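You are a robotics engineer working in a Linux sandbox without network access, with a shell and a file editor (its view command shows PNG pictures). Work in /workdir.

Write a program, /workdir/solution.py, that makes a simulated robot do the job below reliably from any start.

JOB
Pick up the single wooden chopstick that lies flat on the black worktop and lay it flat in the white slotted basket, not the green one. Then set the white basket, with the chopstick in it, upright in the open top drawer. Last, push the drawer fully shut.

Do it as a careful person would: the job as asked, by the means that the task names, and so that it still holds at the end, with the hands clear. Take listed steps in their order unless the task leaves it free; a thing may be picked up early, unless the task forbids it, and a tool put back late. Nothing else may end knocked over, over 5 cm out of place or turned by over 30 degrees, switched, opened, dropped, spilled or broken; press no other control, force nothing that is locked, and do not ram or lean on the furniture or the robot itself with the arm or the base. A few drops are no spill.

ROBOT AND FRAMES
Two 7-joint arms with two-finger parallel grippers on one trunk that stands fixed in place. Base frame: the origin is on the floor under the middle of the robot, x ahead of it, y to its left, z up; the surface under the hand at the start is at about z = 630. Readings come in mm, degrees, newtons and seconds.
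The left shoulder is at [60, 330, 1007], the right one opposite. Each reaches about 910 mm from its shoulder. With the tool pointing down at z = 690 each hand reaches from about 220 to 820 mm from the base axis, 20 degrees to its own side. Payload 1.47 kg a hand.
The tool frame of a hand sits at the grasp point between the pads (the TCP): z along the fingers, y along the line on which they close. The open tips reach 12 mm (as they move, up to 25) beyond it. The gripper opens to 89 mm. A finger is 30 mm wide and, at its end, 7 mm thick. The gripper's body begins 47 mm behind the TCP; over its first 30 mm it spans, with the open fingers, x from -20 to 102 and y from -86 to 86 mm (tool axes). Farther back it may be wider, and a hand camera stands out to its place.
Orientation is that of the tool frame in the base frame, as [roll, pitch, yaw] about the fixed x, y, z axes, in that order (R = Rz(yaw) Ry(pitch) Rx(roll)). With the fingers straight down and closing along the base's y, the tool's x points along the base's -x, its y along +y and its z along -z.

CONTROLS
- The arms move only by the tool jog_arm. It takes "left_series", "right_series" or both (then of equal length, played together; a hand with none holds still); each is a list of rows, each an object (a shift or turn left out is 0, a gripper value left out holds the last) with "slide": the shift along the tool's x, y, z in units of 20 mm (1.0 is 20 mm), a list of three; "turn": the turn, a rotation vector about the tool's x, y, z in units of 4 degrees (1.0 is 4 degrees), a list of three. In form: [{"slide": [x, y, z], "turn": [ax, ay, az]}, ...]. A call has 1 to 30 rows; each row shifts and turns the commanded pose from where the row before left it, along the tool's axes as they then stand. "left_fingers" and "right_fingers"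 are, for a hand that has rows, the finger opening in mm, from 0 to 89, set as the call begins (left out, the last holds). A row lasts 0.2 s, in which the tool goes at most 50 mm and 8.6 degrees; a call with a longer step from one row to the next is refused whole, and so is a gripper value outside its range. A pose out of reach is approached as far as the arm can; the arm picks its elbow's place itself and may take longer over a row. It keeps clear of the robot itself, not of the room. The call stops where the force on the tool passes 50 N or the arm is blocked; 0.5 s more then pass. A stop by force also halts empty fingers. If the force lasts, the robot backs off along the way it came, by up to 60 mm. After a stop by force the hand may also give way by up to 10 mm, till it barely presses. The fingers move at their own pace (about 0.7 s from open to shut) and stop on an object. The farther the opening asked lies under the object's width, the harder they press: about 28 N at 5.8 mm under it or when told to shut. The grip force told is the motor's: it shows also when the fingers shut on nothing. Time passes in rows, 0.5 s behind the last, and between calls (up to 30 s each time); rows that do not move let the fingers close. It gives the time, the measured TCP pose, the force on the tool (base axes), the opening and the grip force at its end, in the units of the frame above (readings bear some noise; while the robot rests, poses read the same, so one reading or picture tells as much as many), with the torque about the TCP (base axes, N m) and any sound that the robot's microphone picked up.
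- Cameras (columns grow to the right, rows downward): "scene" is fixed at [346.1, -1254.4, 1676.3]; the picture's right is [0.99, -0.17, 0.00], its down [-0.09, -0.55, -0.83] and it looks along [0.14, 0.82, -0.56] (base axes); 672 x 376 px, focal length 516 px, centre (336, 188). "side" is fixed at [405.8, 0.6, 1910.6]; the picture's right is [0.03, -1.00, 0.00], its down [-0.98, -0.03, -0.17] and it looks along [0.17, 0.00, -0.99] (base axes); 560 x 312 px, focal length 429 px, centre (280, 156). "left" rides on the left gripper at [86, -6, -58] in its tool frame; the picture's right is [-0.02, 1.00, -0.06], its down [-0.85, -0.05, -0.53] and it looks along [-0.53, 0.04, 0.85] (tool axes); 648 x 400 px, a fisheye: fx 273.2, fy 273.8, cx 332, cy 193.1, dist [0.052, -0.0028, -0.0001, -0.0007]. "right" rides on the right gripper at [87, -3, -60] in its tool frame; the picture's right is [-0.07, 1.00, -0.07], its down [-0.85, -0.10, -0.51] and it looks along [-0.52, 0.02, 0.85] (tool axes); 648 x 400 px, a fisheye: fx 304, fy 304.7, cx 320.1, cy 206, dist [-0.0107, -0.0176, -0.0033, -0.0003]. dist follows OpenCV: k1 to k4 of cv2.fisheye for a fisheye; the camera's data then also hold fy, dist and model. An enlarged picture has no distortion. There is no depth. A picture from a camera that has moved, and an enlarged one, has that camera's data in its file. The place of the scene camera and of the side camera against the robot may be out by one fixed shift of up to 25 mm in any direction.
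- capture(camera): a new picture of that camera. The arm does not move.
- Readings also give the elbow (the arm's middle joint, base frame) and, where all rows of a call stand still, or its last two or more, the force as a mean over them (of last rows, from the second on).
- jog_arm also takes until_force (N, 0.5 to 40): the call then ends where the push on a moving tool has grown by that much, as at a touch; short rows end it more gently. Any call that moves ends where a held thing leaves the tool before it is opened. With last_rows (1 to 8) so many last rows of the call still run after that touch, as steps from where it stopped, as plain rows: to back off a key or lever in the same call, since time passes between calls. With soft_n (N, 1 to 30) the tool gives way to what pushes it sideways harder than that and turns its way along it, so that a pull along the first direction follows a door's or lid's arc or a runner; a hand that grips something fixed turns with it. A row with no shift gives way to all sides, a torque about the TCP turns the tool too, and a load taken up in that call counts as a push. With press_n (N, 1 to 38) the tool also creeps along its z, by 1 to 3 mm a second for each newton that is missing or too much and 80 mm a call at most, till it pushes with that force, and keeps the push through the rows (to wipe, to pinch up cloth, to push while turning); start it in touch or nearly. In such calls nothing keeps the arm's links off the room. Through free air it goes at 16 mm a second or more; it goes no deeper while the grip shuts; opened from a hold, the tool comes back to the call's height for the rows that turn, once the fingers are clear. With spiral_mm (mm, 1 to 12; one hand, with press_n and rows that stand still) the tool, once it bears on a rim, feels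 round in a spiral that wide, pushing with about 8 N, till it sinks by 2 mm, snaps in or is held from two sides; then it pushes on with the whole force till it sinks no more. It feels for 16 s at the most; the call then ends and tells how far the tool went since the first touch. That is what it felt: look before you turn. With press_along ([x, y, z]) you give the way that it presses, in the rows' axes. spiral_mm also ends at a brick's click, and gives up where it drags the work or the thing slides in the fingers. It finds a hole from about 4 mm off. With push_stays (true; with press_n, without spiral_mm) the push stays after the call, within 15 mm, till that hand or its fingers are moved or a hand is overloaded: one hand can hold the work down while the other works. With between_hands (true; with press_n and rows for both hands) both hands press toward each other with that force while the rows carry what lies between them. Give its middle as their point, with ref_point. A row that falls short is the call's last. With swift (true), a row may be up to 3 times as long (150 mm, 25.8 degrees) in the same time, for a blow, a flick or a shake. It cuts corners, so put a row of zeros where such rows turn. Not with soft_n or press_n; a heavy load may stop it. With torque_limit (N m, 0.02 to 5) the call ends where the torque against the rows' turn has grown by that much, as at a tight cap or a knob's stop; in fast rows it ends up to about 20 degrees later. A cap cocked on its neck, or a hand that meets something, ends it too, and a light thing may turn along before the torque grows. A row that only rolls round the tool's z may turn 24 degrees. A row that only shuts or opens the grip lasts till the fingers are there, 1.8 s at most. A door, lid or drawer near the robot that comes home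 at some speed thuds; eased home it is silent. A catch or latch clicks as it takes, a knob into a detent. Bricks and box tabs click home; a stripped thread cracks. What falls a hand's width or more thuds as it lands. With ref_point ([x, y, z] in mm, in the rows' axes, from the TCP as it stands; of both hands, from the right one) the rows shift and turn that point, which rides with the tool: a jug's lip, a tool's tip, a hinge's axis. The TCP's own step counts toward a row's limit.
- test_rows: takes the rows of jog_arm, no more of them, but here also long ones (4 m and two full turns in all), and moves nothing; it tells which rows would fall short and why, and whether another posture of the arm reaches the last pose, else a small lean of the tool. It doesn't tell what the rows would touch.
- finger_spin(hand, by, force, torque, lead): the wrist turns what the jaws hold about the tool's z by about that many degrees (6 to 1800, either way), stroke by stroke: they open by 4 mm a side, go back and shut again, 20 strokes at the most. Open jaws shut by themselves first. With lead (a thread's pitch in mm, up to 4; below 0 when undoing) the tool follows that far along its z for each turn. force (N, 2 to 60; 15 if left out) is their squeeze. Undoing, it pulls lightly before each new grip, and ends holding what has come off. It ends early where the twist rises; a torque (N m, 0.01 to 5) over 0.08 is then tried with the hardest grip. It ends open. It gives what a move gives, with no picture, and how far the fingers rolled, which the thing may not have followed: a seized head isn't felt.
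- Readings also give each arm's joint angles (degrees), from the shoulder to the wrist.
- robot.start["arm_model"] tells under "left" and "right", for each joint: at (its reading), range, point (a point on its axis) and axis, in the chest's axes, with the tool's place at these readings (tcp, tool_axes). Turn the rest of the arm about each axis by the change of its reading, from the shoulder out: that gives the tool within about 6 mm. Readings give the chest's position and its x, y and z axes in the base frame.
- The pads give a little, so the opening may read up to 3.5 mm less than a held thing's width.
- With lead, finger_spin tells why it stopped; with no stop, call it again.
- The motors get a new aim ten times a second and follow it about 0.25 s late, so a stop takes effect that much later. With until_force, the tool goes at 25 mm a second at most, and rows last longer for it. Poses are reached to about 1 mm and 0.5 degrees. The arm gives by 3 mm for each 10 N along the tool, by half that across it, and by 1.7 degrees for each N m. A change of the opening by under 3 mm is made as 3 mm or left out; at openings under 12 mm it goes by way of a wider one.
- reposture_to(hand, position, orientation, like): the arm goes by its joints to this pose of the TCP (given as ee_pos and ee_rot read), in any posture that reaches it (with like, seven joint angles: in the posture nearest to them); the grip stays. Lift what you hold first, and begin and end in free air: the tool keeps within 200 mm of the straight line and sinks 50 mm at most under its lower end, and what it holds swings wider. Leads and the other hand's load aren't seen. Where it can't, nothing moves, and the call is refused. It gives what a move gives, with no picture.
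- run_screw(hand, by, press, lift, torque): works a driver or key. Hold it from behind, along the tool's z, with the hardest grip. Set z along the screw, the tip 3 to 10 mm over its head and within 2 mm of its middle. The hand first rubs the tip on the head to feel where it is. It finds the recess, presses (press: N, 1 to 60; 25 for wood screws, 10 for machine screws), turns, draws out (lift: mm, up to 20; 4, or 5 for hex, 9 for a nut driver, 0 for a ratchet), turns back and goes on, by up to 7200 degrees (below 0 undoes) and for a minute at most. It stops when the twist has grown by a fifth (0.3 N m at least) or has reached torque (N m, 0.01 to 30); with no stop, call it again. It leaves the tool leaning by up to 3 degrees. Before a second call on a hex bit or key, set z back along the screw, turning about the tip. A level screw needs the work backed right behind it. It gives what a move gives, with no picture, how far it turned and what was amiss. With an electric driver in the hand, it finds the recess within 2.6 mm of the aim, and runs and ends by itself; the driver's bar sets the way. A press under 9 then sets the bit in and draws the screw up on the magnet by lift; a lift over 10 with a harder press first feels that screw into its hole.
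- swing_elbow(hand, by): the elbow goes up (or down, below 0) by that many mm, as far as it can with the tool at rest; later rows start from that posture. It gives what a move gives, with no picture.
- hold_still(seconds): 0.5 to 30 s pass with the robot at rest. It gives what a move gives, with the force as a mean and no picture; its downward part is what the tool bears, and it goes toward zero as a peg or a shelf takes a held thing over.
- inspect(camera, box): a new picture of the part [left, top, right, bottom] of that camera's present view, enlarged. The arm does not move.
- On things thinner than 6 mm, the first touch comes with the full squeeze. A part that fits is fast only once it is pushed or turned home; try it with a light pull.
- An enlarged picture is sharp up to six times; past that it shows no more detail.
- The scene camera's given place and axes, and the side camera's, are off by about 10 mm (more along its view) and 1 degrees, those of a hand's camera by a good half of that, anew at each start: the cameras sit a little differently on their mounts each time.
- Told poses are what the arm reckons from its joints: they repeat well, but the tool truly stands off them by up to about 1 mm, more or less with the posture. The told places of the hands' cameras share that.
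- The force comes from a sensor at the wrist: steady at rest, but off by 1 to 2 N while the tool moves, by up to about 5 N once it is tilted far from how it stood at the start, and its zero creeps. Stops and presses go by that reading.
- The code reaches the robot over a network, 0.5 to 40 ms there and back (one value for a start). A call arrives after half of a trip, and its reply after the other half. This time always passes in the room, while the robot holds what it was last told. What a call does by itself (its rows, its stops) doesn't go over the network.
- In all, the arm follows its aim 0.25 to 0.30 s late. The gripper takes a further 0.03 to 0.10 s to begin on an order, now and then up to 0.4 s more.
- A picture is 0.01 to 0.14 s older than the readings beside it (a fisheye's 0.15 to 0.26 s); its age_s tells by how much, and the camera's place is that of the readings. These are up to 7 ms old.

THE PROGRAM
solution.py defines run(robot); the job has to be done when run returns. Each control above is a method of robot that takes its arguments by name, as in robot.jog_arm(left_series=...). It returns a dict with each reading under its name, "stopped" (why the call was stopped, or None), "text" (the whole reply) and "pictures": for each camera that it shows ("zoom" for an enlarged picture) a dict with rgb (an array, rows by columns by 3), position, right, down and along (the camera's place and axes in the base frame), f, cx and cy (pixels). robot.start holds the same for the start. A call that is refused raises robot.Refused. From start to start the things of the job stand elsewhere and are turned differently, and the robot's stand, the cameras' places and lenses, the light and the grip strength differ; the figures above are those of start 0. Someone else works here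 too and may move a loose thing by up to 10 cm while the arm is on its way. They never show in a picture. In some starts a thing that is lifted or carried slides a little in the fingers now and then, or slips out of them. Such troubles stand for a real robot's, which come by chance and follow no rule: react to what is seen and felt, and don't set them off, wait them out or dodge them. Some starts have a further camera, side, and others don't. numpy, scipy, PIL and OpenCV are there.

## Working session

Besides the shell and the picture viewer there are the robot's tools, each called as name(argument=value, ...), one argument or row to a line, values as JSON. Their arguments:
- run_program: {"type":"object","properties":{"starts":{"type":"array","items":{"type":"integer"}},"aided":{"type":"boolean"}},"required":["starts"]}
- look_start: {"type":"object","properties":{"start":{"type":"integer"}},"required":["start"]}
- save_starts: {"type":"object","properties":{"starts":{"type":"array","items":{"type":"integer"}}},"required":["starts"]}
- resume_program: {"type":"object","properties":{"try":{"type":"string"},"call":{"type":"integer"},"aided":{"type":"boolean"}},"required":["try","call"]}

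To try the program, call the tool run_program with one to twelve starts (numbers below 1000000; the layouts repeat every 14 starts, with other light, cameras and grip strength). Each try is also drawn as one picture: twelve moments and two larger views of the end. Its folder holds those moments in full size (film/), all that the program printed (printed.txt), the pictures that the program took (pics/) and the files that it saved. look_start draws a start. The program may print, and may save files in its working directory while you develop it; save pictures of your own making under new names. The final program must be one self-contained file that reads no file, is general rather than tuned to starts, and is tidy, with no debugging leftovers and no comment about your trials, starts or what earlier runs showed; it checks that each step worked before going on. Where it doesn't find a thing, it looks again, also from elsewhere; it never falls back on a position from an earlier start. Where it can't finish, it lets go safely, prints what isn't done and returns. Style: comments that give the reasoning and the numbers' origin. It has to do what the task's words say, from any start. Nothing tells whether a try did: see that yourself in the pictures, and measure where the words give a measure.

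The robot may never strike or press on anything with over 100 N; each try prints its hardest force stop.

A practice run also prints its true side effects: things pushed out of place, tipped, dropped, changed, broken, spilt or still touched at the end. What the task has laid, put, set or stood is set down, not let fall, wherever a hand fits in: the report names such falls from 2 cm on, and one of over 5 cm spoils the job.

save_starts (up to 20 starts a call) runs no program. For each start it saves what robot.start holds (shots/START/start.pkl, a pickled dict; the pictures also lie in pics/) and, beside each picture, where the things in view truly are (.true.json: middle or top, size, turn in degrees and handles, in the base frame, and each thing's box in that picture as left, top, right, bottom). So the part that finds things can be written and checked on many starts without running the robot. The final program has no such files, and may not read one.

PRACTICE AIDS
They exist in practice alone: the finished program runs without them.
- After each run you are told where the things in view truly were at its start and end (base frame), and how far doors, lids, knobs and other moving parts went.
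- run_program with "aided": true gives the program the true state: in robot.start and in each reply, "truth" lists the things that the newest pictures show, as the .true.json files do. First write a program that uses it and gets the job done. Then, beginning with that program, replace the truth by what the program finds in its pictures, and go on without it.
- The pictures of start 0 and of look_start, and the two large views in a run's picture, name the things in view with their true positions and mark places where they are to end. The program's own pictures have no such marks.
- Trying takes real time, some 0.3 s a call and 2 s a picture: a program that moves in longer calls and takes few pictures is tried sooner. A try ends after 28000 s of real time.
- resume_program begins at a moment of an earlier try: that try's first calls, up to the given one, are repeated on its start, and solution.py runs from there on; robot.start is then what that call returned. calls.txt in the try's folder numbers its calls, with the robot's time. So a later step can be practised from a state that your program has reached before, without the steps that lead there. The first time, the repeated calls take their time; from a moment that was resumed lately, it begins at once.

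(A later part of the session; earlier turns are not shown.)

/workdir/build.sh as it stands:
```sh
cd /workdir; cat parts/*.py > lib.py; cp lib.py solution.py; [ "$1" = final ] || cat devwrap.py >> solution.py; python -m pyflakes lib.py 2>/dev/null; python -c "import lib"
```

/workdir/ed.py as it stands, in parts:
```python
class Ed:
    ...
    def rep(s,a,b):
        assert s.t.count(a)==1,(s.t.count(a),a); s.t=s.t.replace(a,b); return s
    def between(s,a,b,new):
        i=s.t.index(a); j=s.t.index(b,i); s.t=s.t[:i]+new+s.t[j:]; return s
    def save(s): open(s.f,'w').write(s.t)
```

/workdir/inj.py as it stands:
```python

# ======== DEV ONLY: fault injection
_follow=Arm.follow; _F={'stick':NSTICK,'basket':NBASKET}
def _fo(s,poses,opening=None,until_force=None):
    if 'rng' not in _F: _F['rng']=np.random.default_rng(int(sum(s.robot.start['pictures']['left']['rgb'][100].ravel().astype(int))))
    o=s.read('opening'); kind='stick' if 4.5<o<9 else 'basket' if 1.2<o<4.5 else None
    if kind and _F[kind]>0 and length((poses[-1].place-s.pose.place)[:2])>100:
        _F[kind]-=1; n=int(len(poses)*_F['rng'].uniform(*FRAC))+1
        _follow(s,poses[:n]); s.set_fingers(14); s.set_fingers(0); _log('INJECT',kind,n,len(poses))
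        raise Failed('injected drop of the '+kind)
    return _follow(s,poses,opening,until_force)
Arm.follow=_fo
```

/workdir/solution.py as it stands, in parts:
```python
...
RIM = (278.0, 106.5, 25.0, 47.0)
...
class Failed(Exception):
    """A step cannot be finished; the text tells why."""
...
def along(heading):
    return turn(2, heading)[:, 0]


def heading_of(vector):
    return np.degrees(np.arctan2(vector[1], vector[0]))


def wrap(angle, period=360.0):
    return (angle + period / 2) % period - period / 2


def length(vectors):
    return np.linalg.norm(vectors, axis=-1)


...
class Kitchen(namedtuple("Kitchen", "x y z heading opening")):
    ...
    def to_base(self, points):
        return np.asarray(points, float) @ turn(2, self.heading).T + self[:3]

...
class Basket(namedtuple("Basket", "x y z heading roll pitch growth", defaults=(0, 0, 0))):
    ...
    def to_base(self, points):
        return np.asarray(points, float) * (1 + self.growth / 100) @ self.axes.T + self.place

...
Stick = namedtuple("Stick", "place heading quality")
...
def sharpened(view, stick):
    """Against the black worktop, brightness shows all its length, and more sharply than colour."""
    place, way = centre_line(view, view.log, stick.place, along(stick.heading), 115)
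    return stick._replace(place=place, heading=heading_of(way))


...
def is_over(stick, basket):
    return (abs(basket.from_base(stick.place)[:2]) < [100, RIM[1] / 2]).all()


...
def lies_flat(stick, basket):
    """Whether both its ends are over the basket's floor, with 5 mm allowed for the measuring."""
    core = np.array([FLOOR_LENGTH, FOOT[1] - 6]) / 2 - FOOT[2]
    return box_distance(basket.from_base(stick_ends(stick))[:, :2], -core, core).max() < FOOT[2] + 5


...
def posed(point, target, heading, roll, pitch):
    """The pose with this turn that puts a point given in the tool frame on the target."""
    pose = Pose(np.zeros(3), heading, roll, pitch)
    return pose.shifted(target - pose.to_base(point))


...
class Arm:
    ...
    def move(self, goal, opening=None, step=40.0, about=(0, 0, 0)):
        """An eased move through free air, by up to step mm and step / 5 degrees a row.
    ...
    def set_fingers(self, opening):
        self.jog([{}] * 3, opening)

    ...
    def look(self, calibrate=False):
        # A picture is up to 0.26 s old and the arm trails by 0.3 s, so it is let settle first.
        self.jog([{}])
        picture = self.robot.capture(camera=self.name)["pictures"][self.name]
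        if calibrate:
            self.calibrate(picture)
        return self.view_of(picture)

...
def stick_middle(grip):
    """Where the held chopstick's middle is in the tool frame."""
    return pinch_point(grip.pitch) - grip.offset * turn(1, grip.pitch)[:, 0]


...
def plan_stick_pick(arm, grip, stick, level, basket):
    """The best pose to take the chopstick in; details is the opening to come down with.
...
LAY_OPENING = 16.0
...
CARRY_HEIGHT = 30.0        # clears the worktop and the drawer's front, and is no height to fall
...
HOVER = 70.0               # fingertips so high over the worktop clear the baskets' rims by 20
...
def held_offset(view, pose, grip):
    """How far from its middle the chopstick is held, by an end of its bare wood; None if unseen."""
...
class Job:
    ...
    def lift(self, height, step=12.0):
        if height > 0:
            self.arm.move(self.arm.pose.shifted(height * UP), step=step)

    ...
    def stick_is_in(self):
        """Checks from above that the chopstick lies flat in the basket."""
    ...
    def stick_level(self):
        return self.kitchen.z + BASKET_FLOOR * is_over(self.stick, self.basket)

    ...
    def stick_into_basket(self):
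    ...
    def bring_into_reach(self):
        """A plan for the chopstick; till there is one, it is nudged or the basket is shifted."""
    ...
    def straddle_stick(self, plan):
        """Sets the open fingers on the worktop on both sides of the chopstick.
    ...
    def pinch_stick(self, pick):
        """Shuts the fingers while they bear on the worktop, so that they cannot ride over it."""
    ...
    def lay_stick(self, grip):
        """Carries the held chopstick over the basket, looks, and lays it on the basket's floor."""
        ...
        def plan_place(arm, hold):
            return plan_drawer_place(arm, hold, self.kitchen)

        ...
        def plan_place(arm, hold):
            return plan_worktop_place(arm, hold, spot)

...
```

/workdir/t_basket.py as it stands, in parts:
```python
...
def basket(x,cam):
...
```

```bash
cd /workdir && sed -n 18,62p parts/30_things.py; python ev.py 025; ls runs | tail -20; cat ev.py lg.sh pp.py
```

```text
FRONT_EDGES = lines(
    *[([u, -290, PANEL_TOP], [u, 290, PANEL_TOP], 24, [0, 0, 0]) for u in (PANEL_OUT, PANEL_IN)],
    *[([PANEL_OUT + 4, v, PANEL_TOP], [PANEL_IN - 4, v, PANEL_TOP], 4, [0, 0, 0])
      for v in (PANEL_HALF, -PANEL_HALF)],
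    *[([0, v, HANDLE_Z], [15, v, HANDLE_Z], 4, [0, v, 0]) for v in (HANDLE_HALF, -HANDLE_HALF)],
    ([HANDLE_U, -55, HANDLE_Z], [HANDLE_U, 55, HANDLE_Z], 12, [-1, 0, 0]))


def kitchen_edges(values, camera, groups=(FIXED_EDGES, SIDE_EDGES, FRONT_EDGES)):
    kitchen = Kitchen(*values)
    points = np.vstack([group[0] - [kitchen.opening * (group is FRONT_EDGES), 0, 0]
                        for group in groups])
    tangents, bright = (np.vstack([group[i] for group in groups]) @ turn(2, kitchen.heading).T
                        for i in (1, 2))
    # The worktop hides what lies behind its edge; a side wall seen edge-on or from outside
    # does not show its foot.
    eye = kitchen.from_base(camera)
    sight_u = eye[0] + (points[:, 0] - eye[0]) * (eye[2] - EDGE_Z) / (eye[2] - points[:, 2])
    on_side = np.hstack([np.full(len(group[0]), group is SIDE_EDGES) for group in groups])
    shown = (sight_u < EDGE_U + 1) & ~(on_side & (np.sign(points[:, 1]) * eye[1] > SIDE_IN - 60))
    return Edges(kitchen.to_base(points), tangents, bright, shown)


def worktop_lines(view):
    """Headings and distances of the long edges where light furniture meets a wide dark band."""
    headings, distances = np.arange(-90, 90, 1.5), np.arange(250, 1100, 8.0)
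    local = lattice(np.arange(238, 1200, 8.0), np.arange(-1100, 1101, 40), [USUAL_WORKTOP_Z + EDGE_Z])
    scores = []
    for heading in headings:
        points = local[:, :, 0] @ turn(2, heading).T
        light, seen, n = view.at(view.log, points), view.sees(points), len(distances)
        behind = np.maximum.reduce([light[i:i + n] for i in (3, 7, 11)])
        scores.append((np.clip(light[:n] - behind, 0, 0.6) * seen[:n] * seen[11:11 + n]).sum(1))
    scores, found = np.array(scores), []
    for _ in range(3):
        i, j = np.unravel_index(scores.argmax(), scores.shape)
        found.append((headings[i], distances[j]))
        scores[max(i - 4, 0):i + 5, max(j - 6, 0):j + 7] = 0
    return found


def kitchen_quality(view, kitchen):
    """The poorest share of edges borne out, among the worktop, the side walls and the front."""
    return min(share(*edge_hits(view, kitchen_edges(kitchen, view.place, [group]), 1.5))
               for group in (FIXED_EDGES, SIDE_EDGES, FRONT_EDGES))
025_start28 H(0,1,-80)r0 t2 -80.5 [injected drop of the stick] B(90,1,0,-20) d18/0 [ row 11 (left hand): the held thing left the tool;] B(90,1,-20,-20) d1/0 d0/0 d13/7 t-0 click
025_start30 H(0,-1,0)r0 t1 -1 [injected drop of the stick] [the chopstick did not stay in its place] [the chopstick did not stay in its place] [the chopstick did not stay in its place] [the chopstick did not stay in its place] [the chopstick did not stay in its place] [the chopstick did not stay in its place] [the chopstick did not stay in its place] [the chopstick did not stay in its place] [the chopstick did not stay in its place]
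025_start32 H(0,-1,0)r0 t-0 1.50 [injected drop of the stick] H(0,-1,-20)r0 t-0 -19.5 [injected drop of the stick] H(-10,-1,0)r4.5 t0 t0 12 t-1 [the chopstick hung askew in the fingers] H(0,1,40)r4.0 t-0 t-0 41.5 41.5 41 t38 [the basket was no longer there] [the chopstick did not stay in its place] [the chopstick did not stay in its place] [the chopstick did not stay in its place] [the chopstick did not stay in its place] [the chopstick did not stay in its place] [the chopstick did not stay in its place]
025_start35 H(-20,-1,0)r0 t-1 1 [injected drop of the stick] B(180,-1,0,0) d2/0 d0/0(q0.20) d9/0 t-0 click
025_start36 H(-20,-1,0)r0 t1 1 [injected drop of the stick] H(-10,-1,-40)r0 t1 -41 -41 t-0 -40.5 B(90,1,0,0) d2/0 d1/0 d3/1(q0.57) t-0 click
025_start37 H(0,-1,0)r0 t3 -1 [injected drop of the stick] H(0,-1,-20)r0 t0 -19 [injected drop of the stick] [the chopstick was no longer there] [the chopstick was no longer there] H(-28,-1,-60)r7.5 t0 t-0 -65 t-1 [the chopstick hung askew in the fingers] [the chopstick was no longer there] [the chopstick was no longer there] [the chopstick was no longer there] [the chopstick was no longer there] [the chopstick did not stay in its place]
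022_start19
022_start26
023_start4
023_start9
024_start12
024_start20
024_start21
024_start22
024_start23
024_start24
024_start25
024_start27
024_start29
024_start40
025_start28
025_start30
025_start32
025_start35
025_start36
025_start37
# one line per run: notable events
import sys,glob,re,numpy as np
for run in sorted(sum((glob.glob('runs/%s*'%a) for a in sys.argv[1:]),[])):
    try: L=open(run+'/log.txt').read().split('\n')
    except Exception: continue
    o=[]; wb=None; st=None
    for l in L:
        if l.startswith('held_offset'): o.append(l.split()[-1].replace('.00','').replace('.0',''))
        if l.startswith('hover_over_stick ->'):
            m=re.search(r'StickGrip(\(.*?\)).*\],([-\d.]+),([-\d.]+),',l); o.append('H%sr%s'%(m[1],m[3]))
        if l.startswith('hover_over_basket ->'): o.append('B'+re.search(r'BasketGrip(\(.*?\))',l)[1])
        if l.startswith('touch_down ->'): o.append('t%.0f'%float(l.split()[-1]))
        if l.startswith('see_held_basket ->'):
            e,g=[np.array(eval(x)) for x in re.findall(r'Basket(\(.*?\))',l)]; o.append('d%.0f/%.0f'%(np.linalg.norm((e-g)[:3]),abs(e-g)[3:6].max())+('' if float(l.split()[-1])>0.6 else '(q%s)'%l.split()[-1]))
        if l.startswith('go_on FAILED'): o.append('[%s]'%l[13:].replace('the left arm was stopped: stopped in','')[:50])
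        if l.startswith(('nudge','shift_b')): o.append(l.split()[0])
        if 'heard' in l: o.append(re.search(r"'heard': '(.*?)'",l)[1])
    print(run[5:],' '.join(o))
# lg.sh run : condensed log (no plain moves)
grep -v "^   #[0-9]* t .*\] $" runs/$1/log.txt | sed -e "s/(left hand): the force on the tool changed by as much as.*/touch/" -e "s/{'until_force': \([0-9.]*\)/{uf \1/" -e "s/ q \[[^]]*\]//" -e "s/white basket/wb/" -e "s/Basket(/B(/g" -e "s/,0.00,0.00,/,,/" | cut -c1-${2:-170}
# pp.py run idx... : montage of logged pictures
import sys,pickle,glob,cv2,numpy as np
run=glob.glob('runs/%s*'%sys.argv[1])[0]; P=pickle.load(open(run+'/pics.pkl','rb'))
ims=[]
for i in map(int,sys.argv[2:]):
    im=np.ascontiguousarray(P[i]['pic']['rgb'][...,::-1]); cv2.putText(im,str(i),(5,20),0,0.7,(0,255,255),2); ims.append(im)
while len(ims)%2 and len(ims)>1: ims.append(ims[0]*0)
cv2.imwrite('viz/a.png',np.vstack([np.hstack(ims[i:i+2]) for i in range(0,len(ims),2)]))
```

```bash
cd /workdir && sh lg.sh 025_start30 190 | head -48; python pp.py 025_start30 4 5 6 7
```

```text
camera_shift -> [-8.8 -1.5  4.2]
camera_shift -> [-0.2  0.   1.5]
find_kitchen -> Kitchen(668.9,265.6,839.9,49.3,278.2)
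basket_is_stowed -> False
best_arm -> Choice(26.3,None,None)
   #5 PIC 0 (chopstick,[170. 944. 844.],-67.0,(839.0,849.0)) (wb,[379. 684. 845.],108.0,) tilt (0,0)
camera_shift -> [-8.8 -1.5  4.5]
find_white_basket -> B(380.3,681.3,840.2,109.0,,0.90) q 0.86
find_stick -> Stick([172.4 935.7 843.4],-66.5,1.03)
best_arm -> Choice(0.00,Pose([172.4 935.7 864.9],113.5,0,0),StickGrip(0,-1,0))
   #8 PIC 1 (chopstick,[170. 944. 844.],-67.0,(839.0,849.0)) (wb,[379. 684. 845.],108.0,) tilt (0,0)
find_stick -> Stick([170.6 941.7 843.4],-66.5,0.87)
hover_over_stick -> (StickGrip(0,-1,0),Choice(0.00,Pose([170.4 941.6 864.9],113.7,0,0),22.0))
   #12 t 32.8 l 30 {uf 3.0} [170.3 942.1 865.9] F [-0.2 -0.2  0.7] o 22.1 {'stopped': 'row 27 touch
touch_down -> 0.97
pinch_stick -> None 840.9 6.5
   #17 PIC 2 (chopstick,[170. 943. 913.],-66.0,(908.0,917.0)) (wb,[379. 684. 845.],108.0,) tilt (0,0)
held_offset -> -1.00
INJECT stick 20 23
go_on FAILED injected drop of the stick
basket_is_stowed -> False
best_arm -> Choice(26.3,None,None)
   #25 PIC 3 (chopstick,[369. 693. 854.],-70.0,(843.0,865.0)) (wb,[379. 684. 845.],108.0,) tilt (0,0)
camera_shift -> [-8.8 -1.5  4.5]
find_white_basket -> B(380.7,681.3,841.0,109.0,,0.58) q 0.82
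find_stick -> Stick([369.3 692.3 844.4],-69.0,1.03)
best_arm -> Choice(3.9,Pose([378.  674.2 870.7],111.0,4.2,0),StickGrip(0,-1,-20))
   #28 PIC 4 (chopstick,[369. 693. 854.],-70.0,(843.0,865.0)) (wb,[379. 684. 845.],108.0,) tilt (0,0)
find_stick -> Stick([398.  617.  847.9],111.6,0.83)
best_arm -> Choice(3.7,Pose([398.4 616.  871.6],291.6,0,-10),StickGrip(-10,-1,0))
   #32 PIC 5 (chopstick,[369. 693. 854.],-70.0,(843.0,865.0)) (wb,[379. 684. 845.],108.0,) tilt (0,0)
find_stick -> Stick([362.6 705.7 847.9],-68.4,0.90)
best_arm -> Choice(3.9,Pose([371.4 687.7 870.7],111.6,4.2,0),StickGrip(0,-1,-20))
   #36 PIC 6 (chopstick,[369. 693. 854.],-70.0,(843.0,865.0)) (wb,[379. 684. 845.],108.0,) tilt (0,0)
find_stick -> Stick([369.  690.7 847.9],-68.6,0.85)
best_arm -> Choice(3.9,Pose([377.8 672.7 870.7],111.4,4.2,0),StickGrip(0,-1,-20))
   #39 PIC 7 (chopstick,[369. 693. 854.],-70.0,(843.0,865.0)) (wb,[379. 684. 845.],108.0,) tilt (0,0)
find_stick -> Stick([397.6 618.7 847.9],111.1,0.81)
best_arm -> Choice(3.7,Pose([390.4 637.3 869.4],291.1,0,0),StickGrip(0,-1,-20))
   #43 PIC 8 (chopstick,[369. 693. 854.],-70.0,(843.0,865.0)) (wb,[379. 684. 845.],108.0,) tilt (0,0)
find_stick -> Stick([362.7 707.1 847.9],-68.8,0.99)
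best_arm -> Choice(3.9,Pose([371.4 689.  870.7],111.2,4.2,0),StickGrip(0,-1,-20))
hover_over_stick FAILED the chopstick did not stay in its place
go_on FAILED the chopstick did not stay in its place
basket_is_stowed -> False
best_arm -> Choice(26.3,None,None)
   #47 PIC 9 (chopstick,[369. 693. 854.],-70.0,(843.0,865.0)) (wb,[379. 684. 845.],108.0,) tilt (0,0)
find_white_basket -> B(380.7,681.3,841.1,108.9,,0.62) q 0.82
```

View /workdir/viz/a.png

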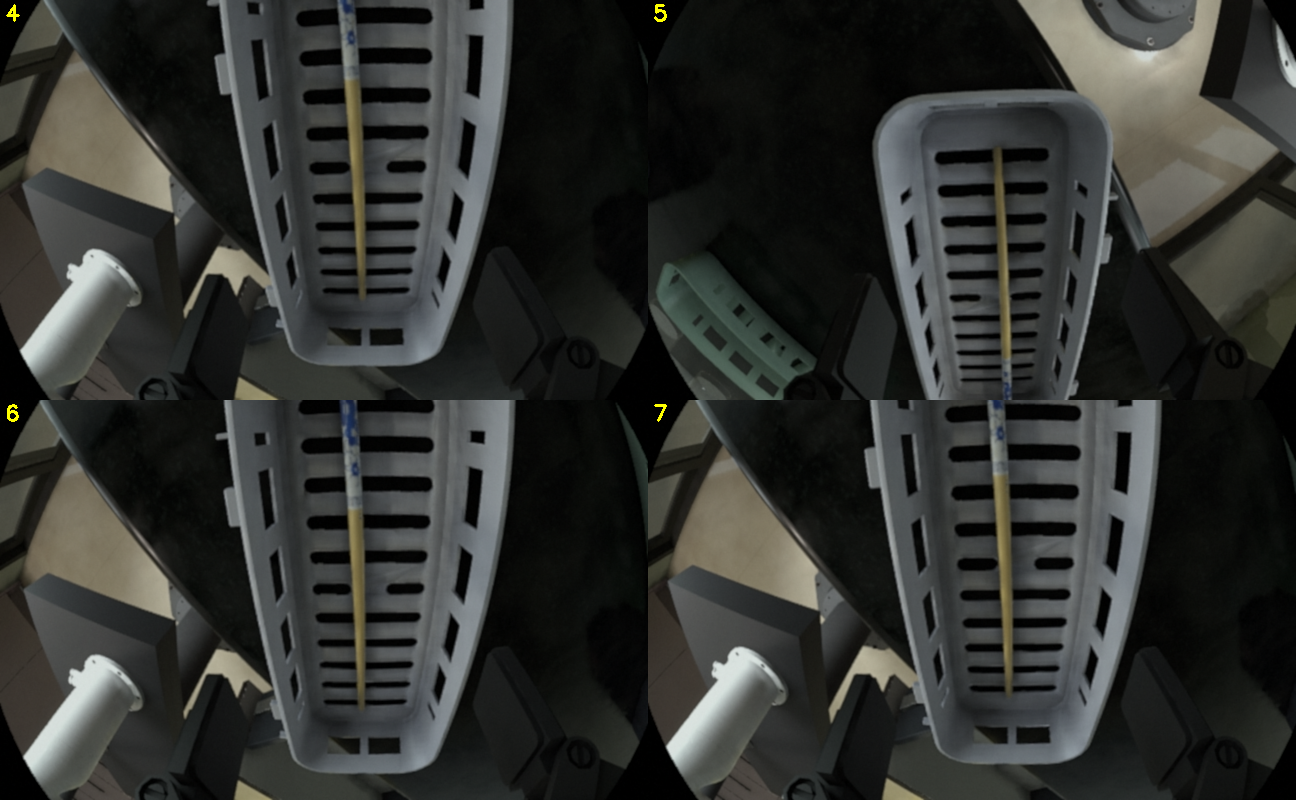

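```bash
cd /workdir && sh lg.sh 025_start32 170 | grep -v "^best_arm\|camera_shift\|basket_is_stowed" | sed -n 14,62p; echo; sh lg.sh 025_start37 170 | grep "PIC\|FAILED\|find_stick" | sed -n 8,30p;  python pp.py 025_start32 6 7 9 11 13 14
```

```text
go_on FAILED injected drop of the stick
   #26 PIC 3 (chopstick,[536. 606. 843.],-78.0,(839.0,848.0)) (wb,[678. 387. 844.],-74.0,) tilt (0,0)
find_white_basket -> B(677.4,384.2,840.7,105.6,,0.92) q 0.88
find_stick -> Stick([536.9 605.4 844. ],-78.8,1.02)
   #29 PIC 4 (chopstick,[536. 606. 843.],-78.0,(839.0,848.0)) (wb,[678. 387. 844.],-74.0,) tilt (0,0)
find_stick -> Stick([536.  605.2 844. ],-78.7,0.78)
hover_over_stick -> (StickGrip(0,-1,-20),Choice(0.00,Pose([539.8 585.5 865.5],101.6,0,0),22.0))
   #33 t 72.1 l 30 {uf 3.0} [540.5 585.2 865.4] F [ 0.  -0.1  0.8] o 21.8 {'stopped': 'row 27 touch
touch_down -> -0.10
pinch_stick -> None 840.4 6.4
   #38 PIC 5 (chopstick,[536. 606. 912.],-79.0,(908.0,917.0)) (wb,[678. 387. 844.],-74.0,) tilt (0,0)
held_offset -> -19.5
INJECT stick 14 18
go_on FAILED injected drop of the stick
   #46 PIC 6 (chopstick,[661. 411. 870.],-75.0,(843.0,897.0)) (wb,[678. 387. 844.],-74.0,) tilt (0,0)
find_white_basket -> B(677.6,384.2,840.7,105.6,,1.06) q 0.86
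find_stick -> Stick([668.8 393.1 843.9],-77.0,0.81)
   #49 PIC 7 (chopstick,[661. 411. 870.],-75.0,(843.0,897.0)) (wb,[678. 387. 844.],-74.0,) tilt (0,0)
see_basket -> True B(678.1,385.6,840.4,105.6,,0.58) q 0.86
find_stick -> Stick([657.  419.3 847.4],-74.4,1.00)
stick_is_in -> False
   #52 PIC 8 (chopstick,[661. 411. 870.],-75.0,(843.0,897.0)) (wb,[678. 387. 844.],-74.0,) tilt (0,0)
find_stick -> Stick([660.3 401.3 847.4],-73.7,0.79)
   #55 PIC 9 (chopstick,[661. 411. 870.],-75.0,(843.0,897.0)) (wb,[678. 387. 844.],-74.0,) tilt (0,0)
find_stick -> Stick([660.1 403.3 847.4],-73.9,0.77)
hover_over_stick -> (StickGrip(-10,-1,0),Choice(0.88,Pose([661.5 404.8 872.5],106.1,4.5,-10),22.0))
   #59 t 115.9 l 30 {uf 3.0} [662.6 404.7 872.8] F [0.4 0.1 0.2] o 22.4 {'stopped': 'row 28 touch
touch_down -> 0.35
   #62 t 119.8 l 12 {uf 3.0} [662.3 404.3 872.6] F [-0.2  0.   1.6] o 15.7 {'stopped': 'row 5 touch
touch_down -> 0.04
pinch_stick -> None 840.7 6.7
   #67 PIC 10 (chopstick,[663. 396. 922.],-74.0,(911.0,934.0)) (wb,[676. 386. 844.],-73.0,) tilt (0,0)
held_offset -> 12.0
   #72 t 134.8 l 20 {uf 3.0} [661.9 405.8 871.5] F [-0.2  0.2  0.7] o 6.7 {'stopped': 'row 14 touch
touch_down -> -0.95
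go_on FAILED the chopstick hung askew in the fingers
   #78 PIC 11 (chopstick,[663. 397. 853.],-74.0,(842.0,865.0)) (wb,[676. 386. 844.],-73.0,) tilt (0,0)
find_white_basket -> B(675.0,383.8,841.0,106.7,,0.96) q 0.83
find_stick -> Stick([664.4 389.9 844.2],-74.8,0.90)
   #81 PIC 12 (chopstick,[663. 397. 853.],-74.0,(842.0,865.0)) (wb,[676. 386. 844.],-73.0,) tilt (0,0)
see_basket -> True B(675.4,385.4,840.7,106.6,,0.45) q 0.86
find_stick -> Stick([661.3 399.3 847.8],-74.2,1.01)
stick_is_in -> False
   #84 PIC 13 (chopstick,[663. 397. 853.],-74.0,(842.0,865.0)) (wb,[676. 386. 844.],-73.0,) tilt (0,0)
find_stick -> Stick([684.5 319.5 847.7],106.0,0.69)
   #87 PIC 14 (chopstick,[663. 397. 853.],-74.0,(842.0,865.0)) (wb,[676. 386. 844.],-73.0,) tilt (0,0)
find_stick -> Stick([684.3 320.  847.7],106.2,0.68)
hover_over_stick -> (StickGrip(0,1,40),Choice(0.50,Pose([674.6 358.8 870.4],106.2,4.0,0),22.0))
   #91 t 168.9 l 30 {uf 3.0} [675.1 359.7 870.4] F [ 0.4 -0.1  0.6] o 21.8 {'stopped': 'row 29 touch

find_stick -> Stick([473.2 739.  846.5],-176.7,1.04)
   #29 PIC 4 (wb,[531. 570. 847.],-25.0,) tilt (0,0)
find_stick -> Stick([473.1 741.4 846.5],-176.4,0.81)
   #38 PIC 5 (wb,[531. 570. 847.],-25.0,) tilt (0,0)
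go_on FAILED injected drop of the stick
   #46 PIC 6 (wb,[531. 570. 847.],-25.0,) tilt (0,0)
find_stick -> Stick([513.  600.8 846.6],161.8,0.90)
   #49 PIC 7 (wb,[531. 570. 847.],-25.0,) tilt (0,0)
find_stick -> Stick([399.7 648.5 850.1],-20.3,0.72)
   #52 PIC 8 (wb,[531. 570. 847.],-25.0,) tilt (0,0)
find_stick -> None
hover_over_stick FAILED the chopstick was no longer there
go_on FAILED the chopstick was no longer there
   #56 PIC 9 (wb,[531. 570. 847.],-25.0,) tilt (0,0)
find_stick -> Stick([513.1 600.7 846.6],161.8,0.90)
   #59 PIC 10 (wb,[531. 570. 847.],-25.0,) tilt (0,0)
find_stick -> Stick([400.5 648.1 850.1],-20.3,0.73)
   #62 PIC 11 (wb,[531. 570. 847.],-25.0,) tilt (0,0)
find_stick -> None
hover_over_stick FAILED the chopstick was no longer there
go_on FAILED the chopstick was no longer there
   #66 PIC 12 (wb,[531. 570. 847.],-25.0,) tilt (0,0)
find_stick -> Stick([512.1 601.  846.6],161.8,0.90)
```

View /workdir/viz/a.png

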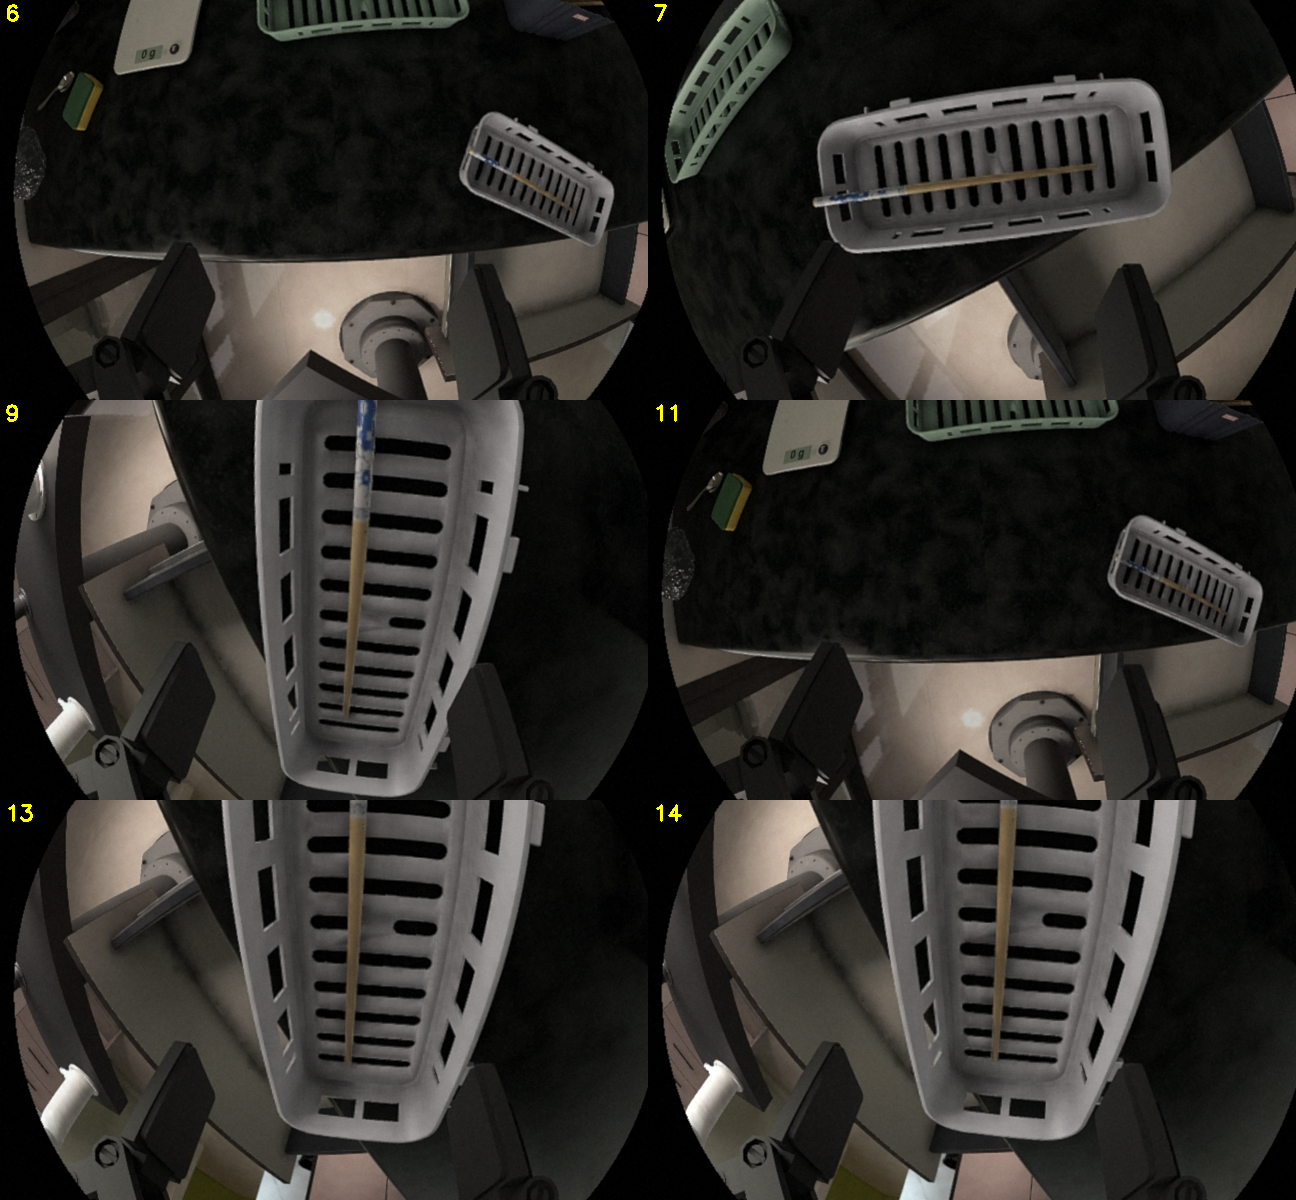

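```bash
cd /workdir && python pp.py 025_start37 6 7 8 13
```

```text
(no output)
```

View /workdir/viz/a.png

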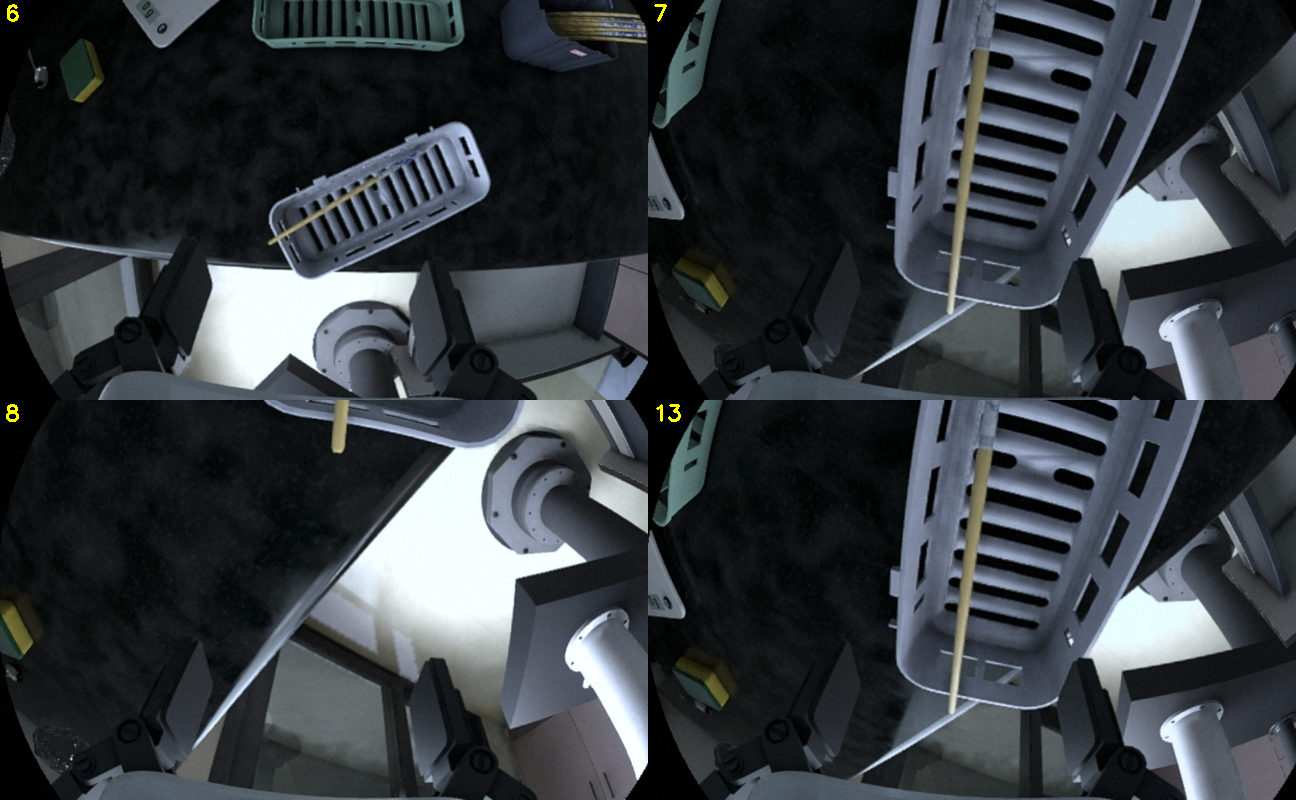

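```bash
cd /workdir && python ev.py 01 02 2>/dev/null | grep -E "d([4-9]|[1-9][0-9])/|held thing" | sed -e 's/ H(.*) B(/ B(/' | cut -c1-220; cat ed.py
```

```text
012_start9 H(0,-1,0)r0 t4 H(0,-1,0)r0 t-0 1 0.50 t0 B(270,-1,0,0) d5/1 d1/0 d1/0 t4 click
014_start1 H(-10,-1,0)r8 t2 t0 [the fingers shut on nothing] [ row 4 (left hand): the held thing left the tool; ] H(-20,-1,0)r8 t-0 t0 -1 -0.50 t3 -0.50 B(270,1,0,-20) d1/0 d0/0 d1/0 t1 click
014_start10 H(-28,-1,-40)r0 t3 -40 -40.5 t-0 -40 B(0,-1,0,0) [ row 7 (left hand): the held thing left the tool; ] B(0,-1,0,-10) d2/0 d7/1(q0.55) d1/0 t-4 click
014_start12 B(90,-1,-20,-10) d3/1 d2/2 d0/0 t3 H(-28,1,20)r-8 t5 H(-28,1,20)r-8 t-0 t0 [the fingers shut on nothing] [ row 4 (left hand): the held thing left the tool; ] H(-28,1,-80)r-8 t-0 t0 None None None None t3 -80.
014_start7 H(-20,-1,0)r0 t3 0 -1 t-0 -1 B(180,-1,0,0) d1/2 d0/0(q0.34) d6/2 t4 click
022_start12 t5 nudge_stick H(0,1,-80)r-12 t5 H(0,1,-80)r-12 t-0 t0 [ row 11 (left hand): the held thing left the tool;] H(0,1,-80)r-12 t0 t-0 [ row 11 (left hand): the held thing left the tool;] H(-10,1,-80)r-12 t-0 t0 [
024_start22 H(-20,-1,0)r0 t1 1 2 t-0 1.50 B(90,1,0,0) d5/0 d0/0 d1/1 t1 click
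024_start24 H(-28,-1,-40)r0 t1 -41 -41 t-0 -41 B(0,-1,0,0) d1/1 d0/0(q0.49) d8/1 t-2 click
024_start29 H(0,1,-80)r-11.0 t1 t-0 -81 -81.5 t2 -82.5 B(270,1,0,-20) d2/0 d7/0 d1/0 t-1 click
025_start28 H(0,1,-80)r0 t2 -80.5 [injected drop of the stick] B(90,1,0,-20) d18/0 [ row 11 (left hand): the held thing left the tool;] B(90,1,-20,-20) d1/0 d0/0 d13/7 t-0 click
025_start35 H(-20,-1,0)r0 t-1 1 [injected drop of the stick] B(180,-1,0,0) d2/0 d0/0(q0.20) d9/0 t-0 click
class Ed:
    def __init__(s,n):
        import glob; s.f=glob.glob('parts/%s*'%n)[0]; s.t=open(s.f).read()
    def rep(s,a,b):
        assert s.t.count(a)==1,(s.t.count(a),a); s.t=s.t.replace(a,b); return s
    def between(s,a,b,new):
        i=s.t.index(a); j=s.t.index(b,i); s.t=s.t[:i]+new+s.t[j:]; return s
    def save(s): open(s.f,'w').write(s.t)
```

```bash
cd /workdir && sh lg.sh 025_start28 200 | grep -A14 "hover_over_basket" | head -50; grep -n "" runs/025_start28/log.txt | grep -A12 "hover_over_basket" | head -16 | cut -c1-200; echo;  grep -A9 "hover_over_basket" runs/014_start10/log.txt | head -12 | cut -c1-220; ls runs/025_start28
```

```text
hover_over_basket -> (BasketGrip(90,1,0,-20),Pose([653.1  35.7 896.6],260.6,8.3,-20))
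   #43 PIC 8 (chopstick,[706.  22. 869.],-94.0,(864.0,875.0)) (wb,[703.  18. 866.],-99.0,) tilt (1,0)
see_held_basket ->  exp B(703.2,18.9,880.1,80.6,0.09,-0.00,0.69) got B(703.7,18.1,862.4,80.6,0.09,-0.40,0.69) q 0.78
   #45 t 86.2 l 17  [586.1 -75.1 944.5] F [-0.2 -0.1  0.7] o 0.00 {'stopped': 'row 11 (left hand): the held thing left the tool; the commanded '}
go_on FAILED the left arm was stopped: stopped in row 11 (left hand): the held thing left the tool; the commanded pose is now the measured one
   #49 PIC 9 (wb,[653. -49. 853.],-98.0,) tilt (0)
   #53 PIC 10 (wb,[653. -49. 853.],-98.0,) tilt (0)
   #57 PIC 11 (wb,[653. -49. 853.],-98.0,) tilt (0)
basket_is_stowed -> False
best_arm -> Choice(38.8,None,None)
   #61 PIC 12 (wb,[653. -49. 853.],-98.0,) tilt (0,0)
find_white_basket -> B(655.1,-45.1,850.1,81.8,,0.09) q 0.74
find_stick -> Stick([686.  -46.3 853.6],-96.3,0.98)
   #64 PIC 13 (wb,[653. -49. 853.],-98.0,) tilt (0,0)
see_basket -> True B(654.3,-47.0,850.1,81.9,,0.36) q 0.70
--
hover_over_basket -> (BasketGrip(90,1,-20,-20),Pose([606.  -13.2 896.6],262.0,8.3,-20))
   #76 PIC 16 (wb,[652. -49. 884.],-98.0,) tilt (0,0)
see_held_basket ->  exp B(653.9,-49.0,880.4,82.0,-0.00,-0.10,0.52) got B(652.8,-48.5,880.4,82.0,-0.00,-0.18,0.52) q 0.78
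   #80 PIC 17 (wb,[ 503. -333.  885.],-96.0,) tilt (1)
see_held_basket ->  exp B(504.0,-332.1,881.4,84.0,0.03,0.52,0.52) got B(503.7,-332.4,881.5,83.9,0.03,0.77,0.52) q 0.70
   #85 PIC 18 (wb,[ 505. -328.  653.],-94.0,) tilt (8)
see_held_basket ->  exp B(504.2,-332.3,660.9,84.3,0.27,-0.15,0.52) got B(506.6,-327.4,649.1,85.4,0.24,-7.2,0.52) q 0.69
   #88 t 164.5 l 30 {uf 6.0} [ 457.1 -296.1  684.6] F [ 0.2 -0.3  1.4] o 2.70 {'stopped': 'row 24 touch
touch_down -> -0.48
   #94 PIC 19 (wb,[ 505. -332.  633.],-95.0,) tilt (0)
find_stick -> Stick([ 540.  -329.8  637.2],-94.0,0.92)
basket_is_stowed -> True
best_arm -> Choice(5.1,Pose([ 294.1 -130.7  782.5],-5.6,0,-20.0),(240,0))
   #100 t 202.1 l 29 {uf 40} [ 583.8 -157.9  759.5] F [ 0.9 -0.5 -1.3] o 0.00 {'heard': 'click'}
   #101 t 207.3 l 30 {uf 12} [ 599.2 -159.6  758.3] F [-1.   0.4 -0.3] o 0.00 {'stopped': 'row 23 touch
59:hover_over_basket -> (BasketGrip(90,1,0,-20),Pose([653.1  35.7 896.6],260.6,8.3,-20))
60:   #38 t 75.0 l 5 {'left_fingers': 22.0} [653.6  35.2 942.1] F [ 0.  -0.8  1.3] o 22.2 q [ 19  30   3  85  20  54 -90] 
61:   #39 t 78.0 l 12 {'until_force': 3.0} [652.9  35.2 897.1] F [ 0.2 -0.3  0.7] o 22.2 q [ 19  33   4  88  22  49 -92] 
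62:   #40 t 79.3 l 3 {'left_fingers': 0.0} [653.   35.5 896.9] F [ 0.2 -0.1  0.8] o 2.70 q [ 19  33   4  88  22  49 -92] 
63:   #41 t 81.3 l 7  [652.9  35.8 927.4] F [ 0.  -0.2 -0.1] o 3.1 q [ 19  31   4  86  21  52 -90] 
64:   #43 PIC 8 (chopstick,[706.  22. 869.],-94.0,(864.0,875.0)) (white basket,[703.  18. 866.],-99.0,) tilt (1,0)
65:see_held_basket ->  exp Basket(703.2,18.9,880.1,80.6,0.09,-0.00,0.69) got Basket(703.7,18.1,862.4,80.6,0.09,-0.40,0.69) q 0.78
66:   #44 t 83.6 l 3  [652.8  36.9 944.5] F [ 0.3 -0.3 -0.1] o 3.1 q [ 18  30   3  85  20  55 -90] 
67:   #45 t 86.2 l 17  [586.1 -75.1 944.5] F [-0.2 -0.1  0.7] o 0.00 q [ 29  28   6  90  17  47 -76] {'stopped': 'row 11 (left hand): the held thing left the tool; the commanded '}
68:go_on FAILED the left arm was stopped: stopped in row 11 (left hand): the held thing left the tool; the commanded pose is now the measured one
69:   #46 t 88.2 l 7  [ 585.8  -74.8 1010.1] F [ 0.2 -0.2  0.8] o 0.00 q [ 29  25   6  83  15  56 -73] 
70:   #47 t 90.9 l 11 {'left_fingers': 89.0} [ 481.6 -275.4  936.8] F [ 1.1 -0.3  0.5] o 88.9 q [59 36 -5 84  5 31 -3] 
71:   #49 PIC 9 (white basket,[653. -49. 853.],-98.0,) tilt (0)
--
98:hover_over_basket -> (BasketGrip(90,1,-20,-20),Pose([606.  -13.2 896.6],262.0,8.3,-20))
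99:   #71 t 128.0 l 5 {'left_fingers': 22.0} [606.1 -13.  941.4] F [-0.2 -0.2  0.5] o 21.4 q [ 23  25   6  93  18  49 -82] 

hover_over_basket -> (BasketGrip(0,-1,0,0),Pose([641.1 -30.1 889.6],57.7,-8.3,0))
   #39 t 74.3 l 5 {'left_fingers': 22.0} [640.9 -30.2 934.5] F [ 0.2 -0.3  0.2] o 21.7 q [ 45  40 -21  70  15  64  82] 
   #40 t 77.2 l 12 {'until_force': 3.0} [641.  -30.7 889.3] F [ 0.2 -0.4 -0.1] o 21.7 q [ 45  42 -20  74  16  58  81] 
   #41 t 78.6 l 3 {'left_fingers': 0.0} [641.3 -30.6 889.7] F [-0.1 -0.2  0.1] o 2.90 q [ 45  42 -20  74  16  58  81] 
   #42 t 80.7 l 7  [641.4 -29.8 920.1] F [ 0.  -0.6  0. ] o 0.00 q [ 45  40 -20  72  15  62  82] {'stopped': 'row 7 (left hand): the held thing left the tool; the commanded p'}
go_on FAILED the left arm was stopped: stopped in row 7 (left hand): the held thing left the tool; the commanded pose is now the measured one
basket_is_stowed -> False
   #43 t 82.8 l 8  [ 641.4  -29.9 1002.2] F [ 0.  -0.6 -0.3] o 0.00 q [ 43  40 -20  59  14  75  83] 
   #44 t 86.6 l 16 {'left_fingers': 89.0} [ 713.1  192.9 1151.8] F [ 0.3 -1.2  0. ] o 88.7 q [ 25  16 -16  78   6  56  -3] 
   #46 PIC 8 (chopstick,[ 758. -104.  854.],148.0,(849.0,859.0)) (white basket,[ 759. -105.  851.],-32.0,) tilt (0,0)
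--
hover_over_basket -> (BasketGrip(0,-1,0,-10),Pose([639.9 -34.5 891.9],57.8,-8.3,-10))
calls.txt
film
film.png
log.txt
pics
pics.pkl
printed.txt
solution.py
```

```bash
cd /workdir && cat > e30.py <<'EOF'
from ed import Ed
e=Ed('60')
e.rep("if not (lies_flat(self.stick, self.basket) and self.stick_is_in()):","if not (is_over(self.stick, self.basket) and self.stick_is_in()):")
e.between("    def stick_into_basket(self):","        except Failed:\n            self.failures.append(grip)\n            self.put_stick_back",
'''    def stick_into_basket(self):
        grip, pick = self.straddle_stick(self.bring_into_reach())
        try:
            self.pinch_stick(pick)
            if is_over(self.stick, self.basket):
                self.draw_stick_in(grip)
            else:
                self.lift_stick(grip)
                self.lay_stick(grip)
''')
e.rep('''            self.stick = stick if is_over(stick, self.basket) else sharpened(view, stick)
            pick = plan_stick_pick(self.arm, plan.details, self.stick, self.stick_level(), self.basket)
''','''            if is_over(before, self.basket) and is_over(stick, self.basket):
                # It leans there, which from close by looks like a shift along its length.
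                way = along(before.heading + wrap(stick.heading - before.heading, 180))
                stick = Stick(stick.place + way * (way @ (before.place - stick.place)),
                              heading_of(way), stick.quality)
            else:
                stick = sharpened(view, stick)
            self.stick = stick
            pick = plan_stick_pick(self.arm, plan.details, stick, self.stick_level(), self.basket)
''')
e.rep("if is_over(before, self.basket) and is_over(stick, self.basket):","if is_over(before, self.basket):")
e.rep('''        arm.set_fingers(0)
        if not arm.holds:
            raise Failed("the fingers shut on nothing")
''','''        arm.set_fingers(0)
        if not arm.holds and is_over(self.stick, self.basket):
            arm.set_fingers(opening)
            self.lift(RIM[3] - 15)    # it may lie across the rim, over the pads
            arm.set_fingers(0)
        if not arm.holds:
            raise Failed("the fingers shut on nothing")

    def draw_stick_in(self, grip):
        """Draws a chopstick that leans on the basket to the middle, where it has room to lie.

        It is not lifted out, since an end may stick in one of the windows.
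        """
        arm, middle = self.arm, stick_middle(grip)
        self.lift(3)
        pose, askew = arm.pose, wrap(self.stick.heading - self.basket.heading, 180)
        target = np.r_[self.basket[:2], pose.to_base(middle)[2]]
        arm.move(posed(middle, target, pose.heading - askew, *pose[2:]), step=5, about=middle)
        arm.set_fingers(LAY_OPENING)

    def lift_stick(self, grip):
        """Held level, the chopstick is seen within 2 of the plan.  A hold that lets it droop will
        not last, but when other grips have failed as well, it is the best there is."""
        self.lift(HOVER)
        offset = held_offset(self.arm.look(), self.arm.pose, grip)
        if (offset is None or abs(offset - grip.offset) > 4) and len(self.failures) < 3:
            raise Failed("the chopstick hung askew in the fingers")
''')
e.rep('''        goal = plan_place(arm, hold).details
        if goal is None:
            raise Failed("the basket slid too far in the fingers")
''','''        sag = self.basket.z + CARRY_HEIGHT - hold.basket.z    # the pads hold only 29 of its wall
        goal = plan_place(arm, hold).details
        if goal is None or sag > 9:
            raise Failed("the basket slid too far in the fingers")
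''')
e.save()
EOF
python e30.py && sh build.sh && (echo "NSTICK,NBASKET,FRAC=2,0,(0.5,0.9)"; cat inj.py) >> solution.py
```

```text
(no output)
```

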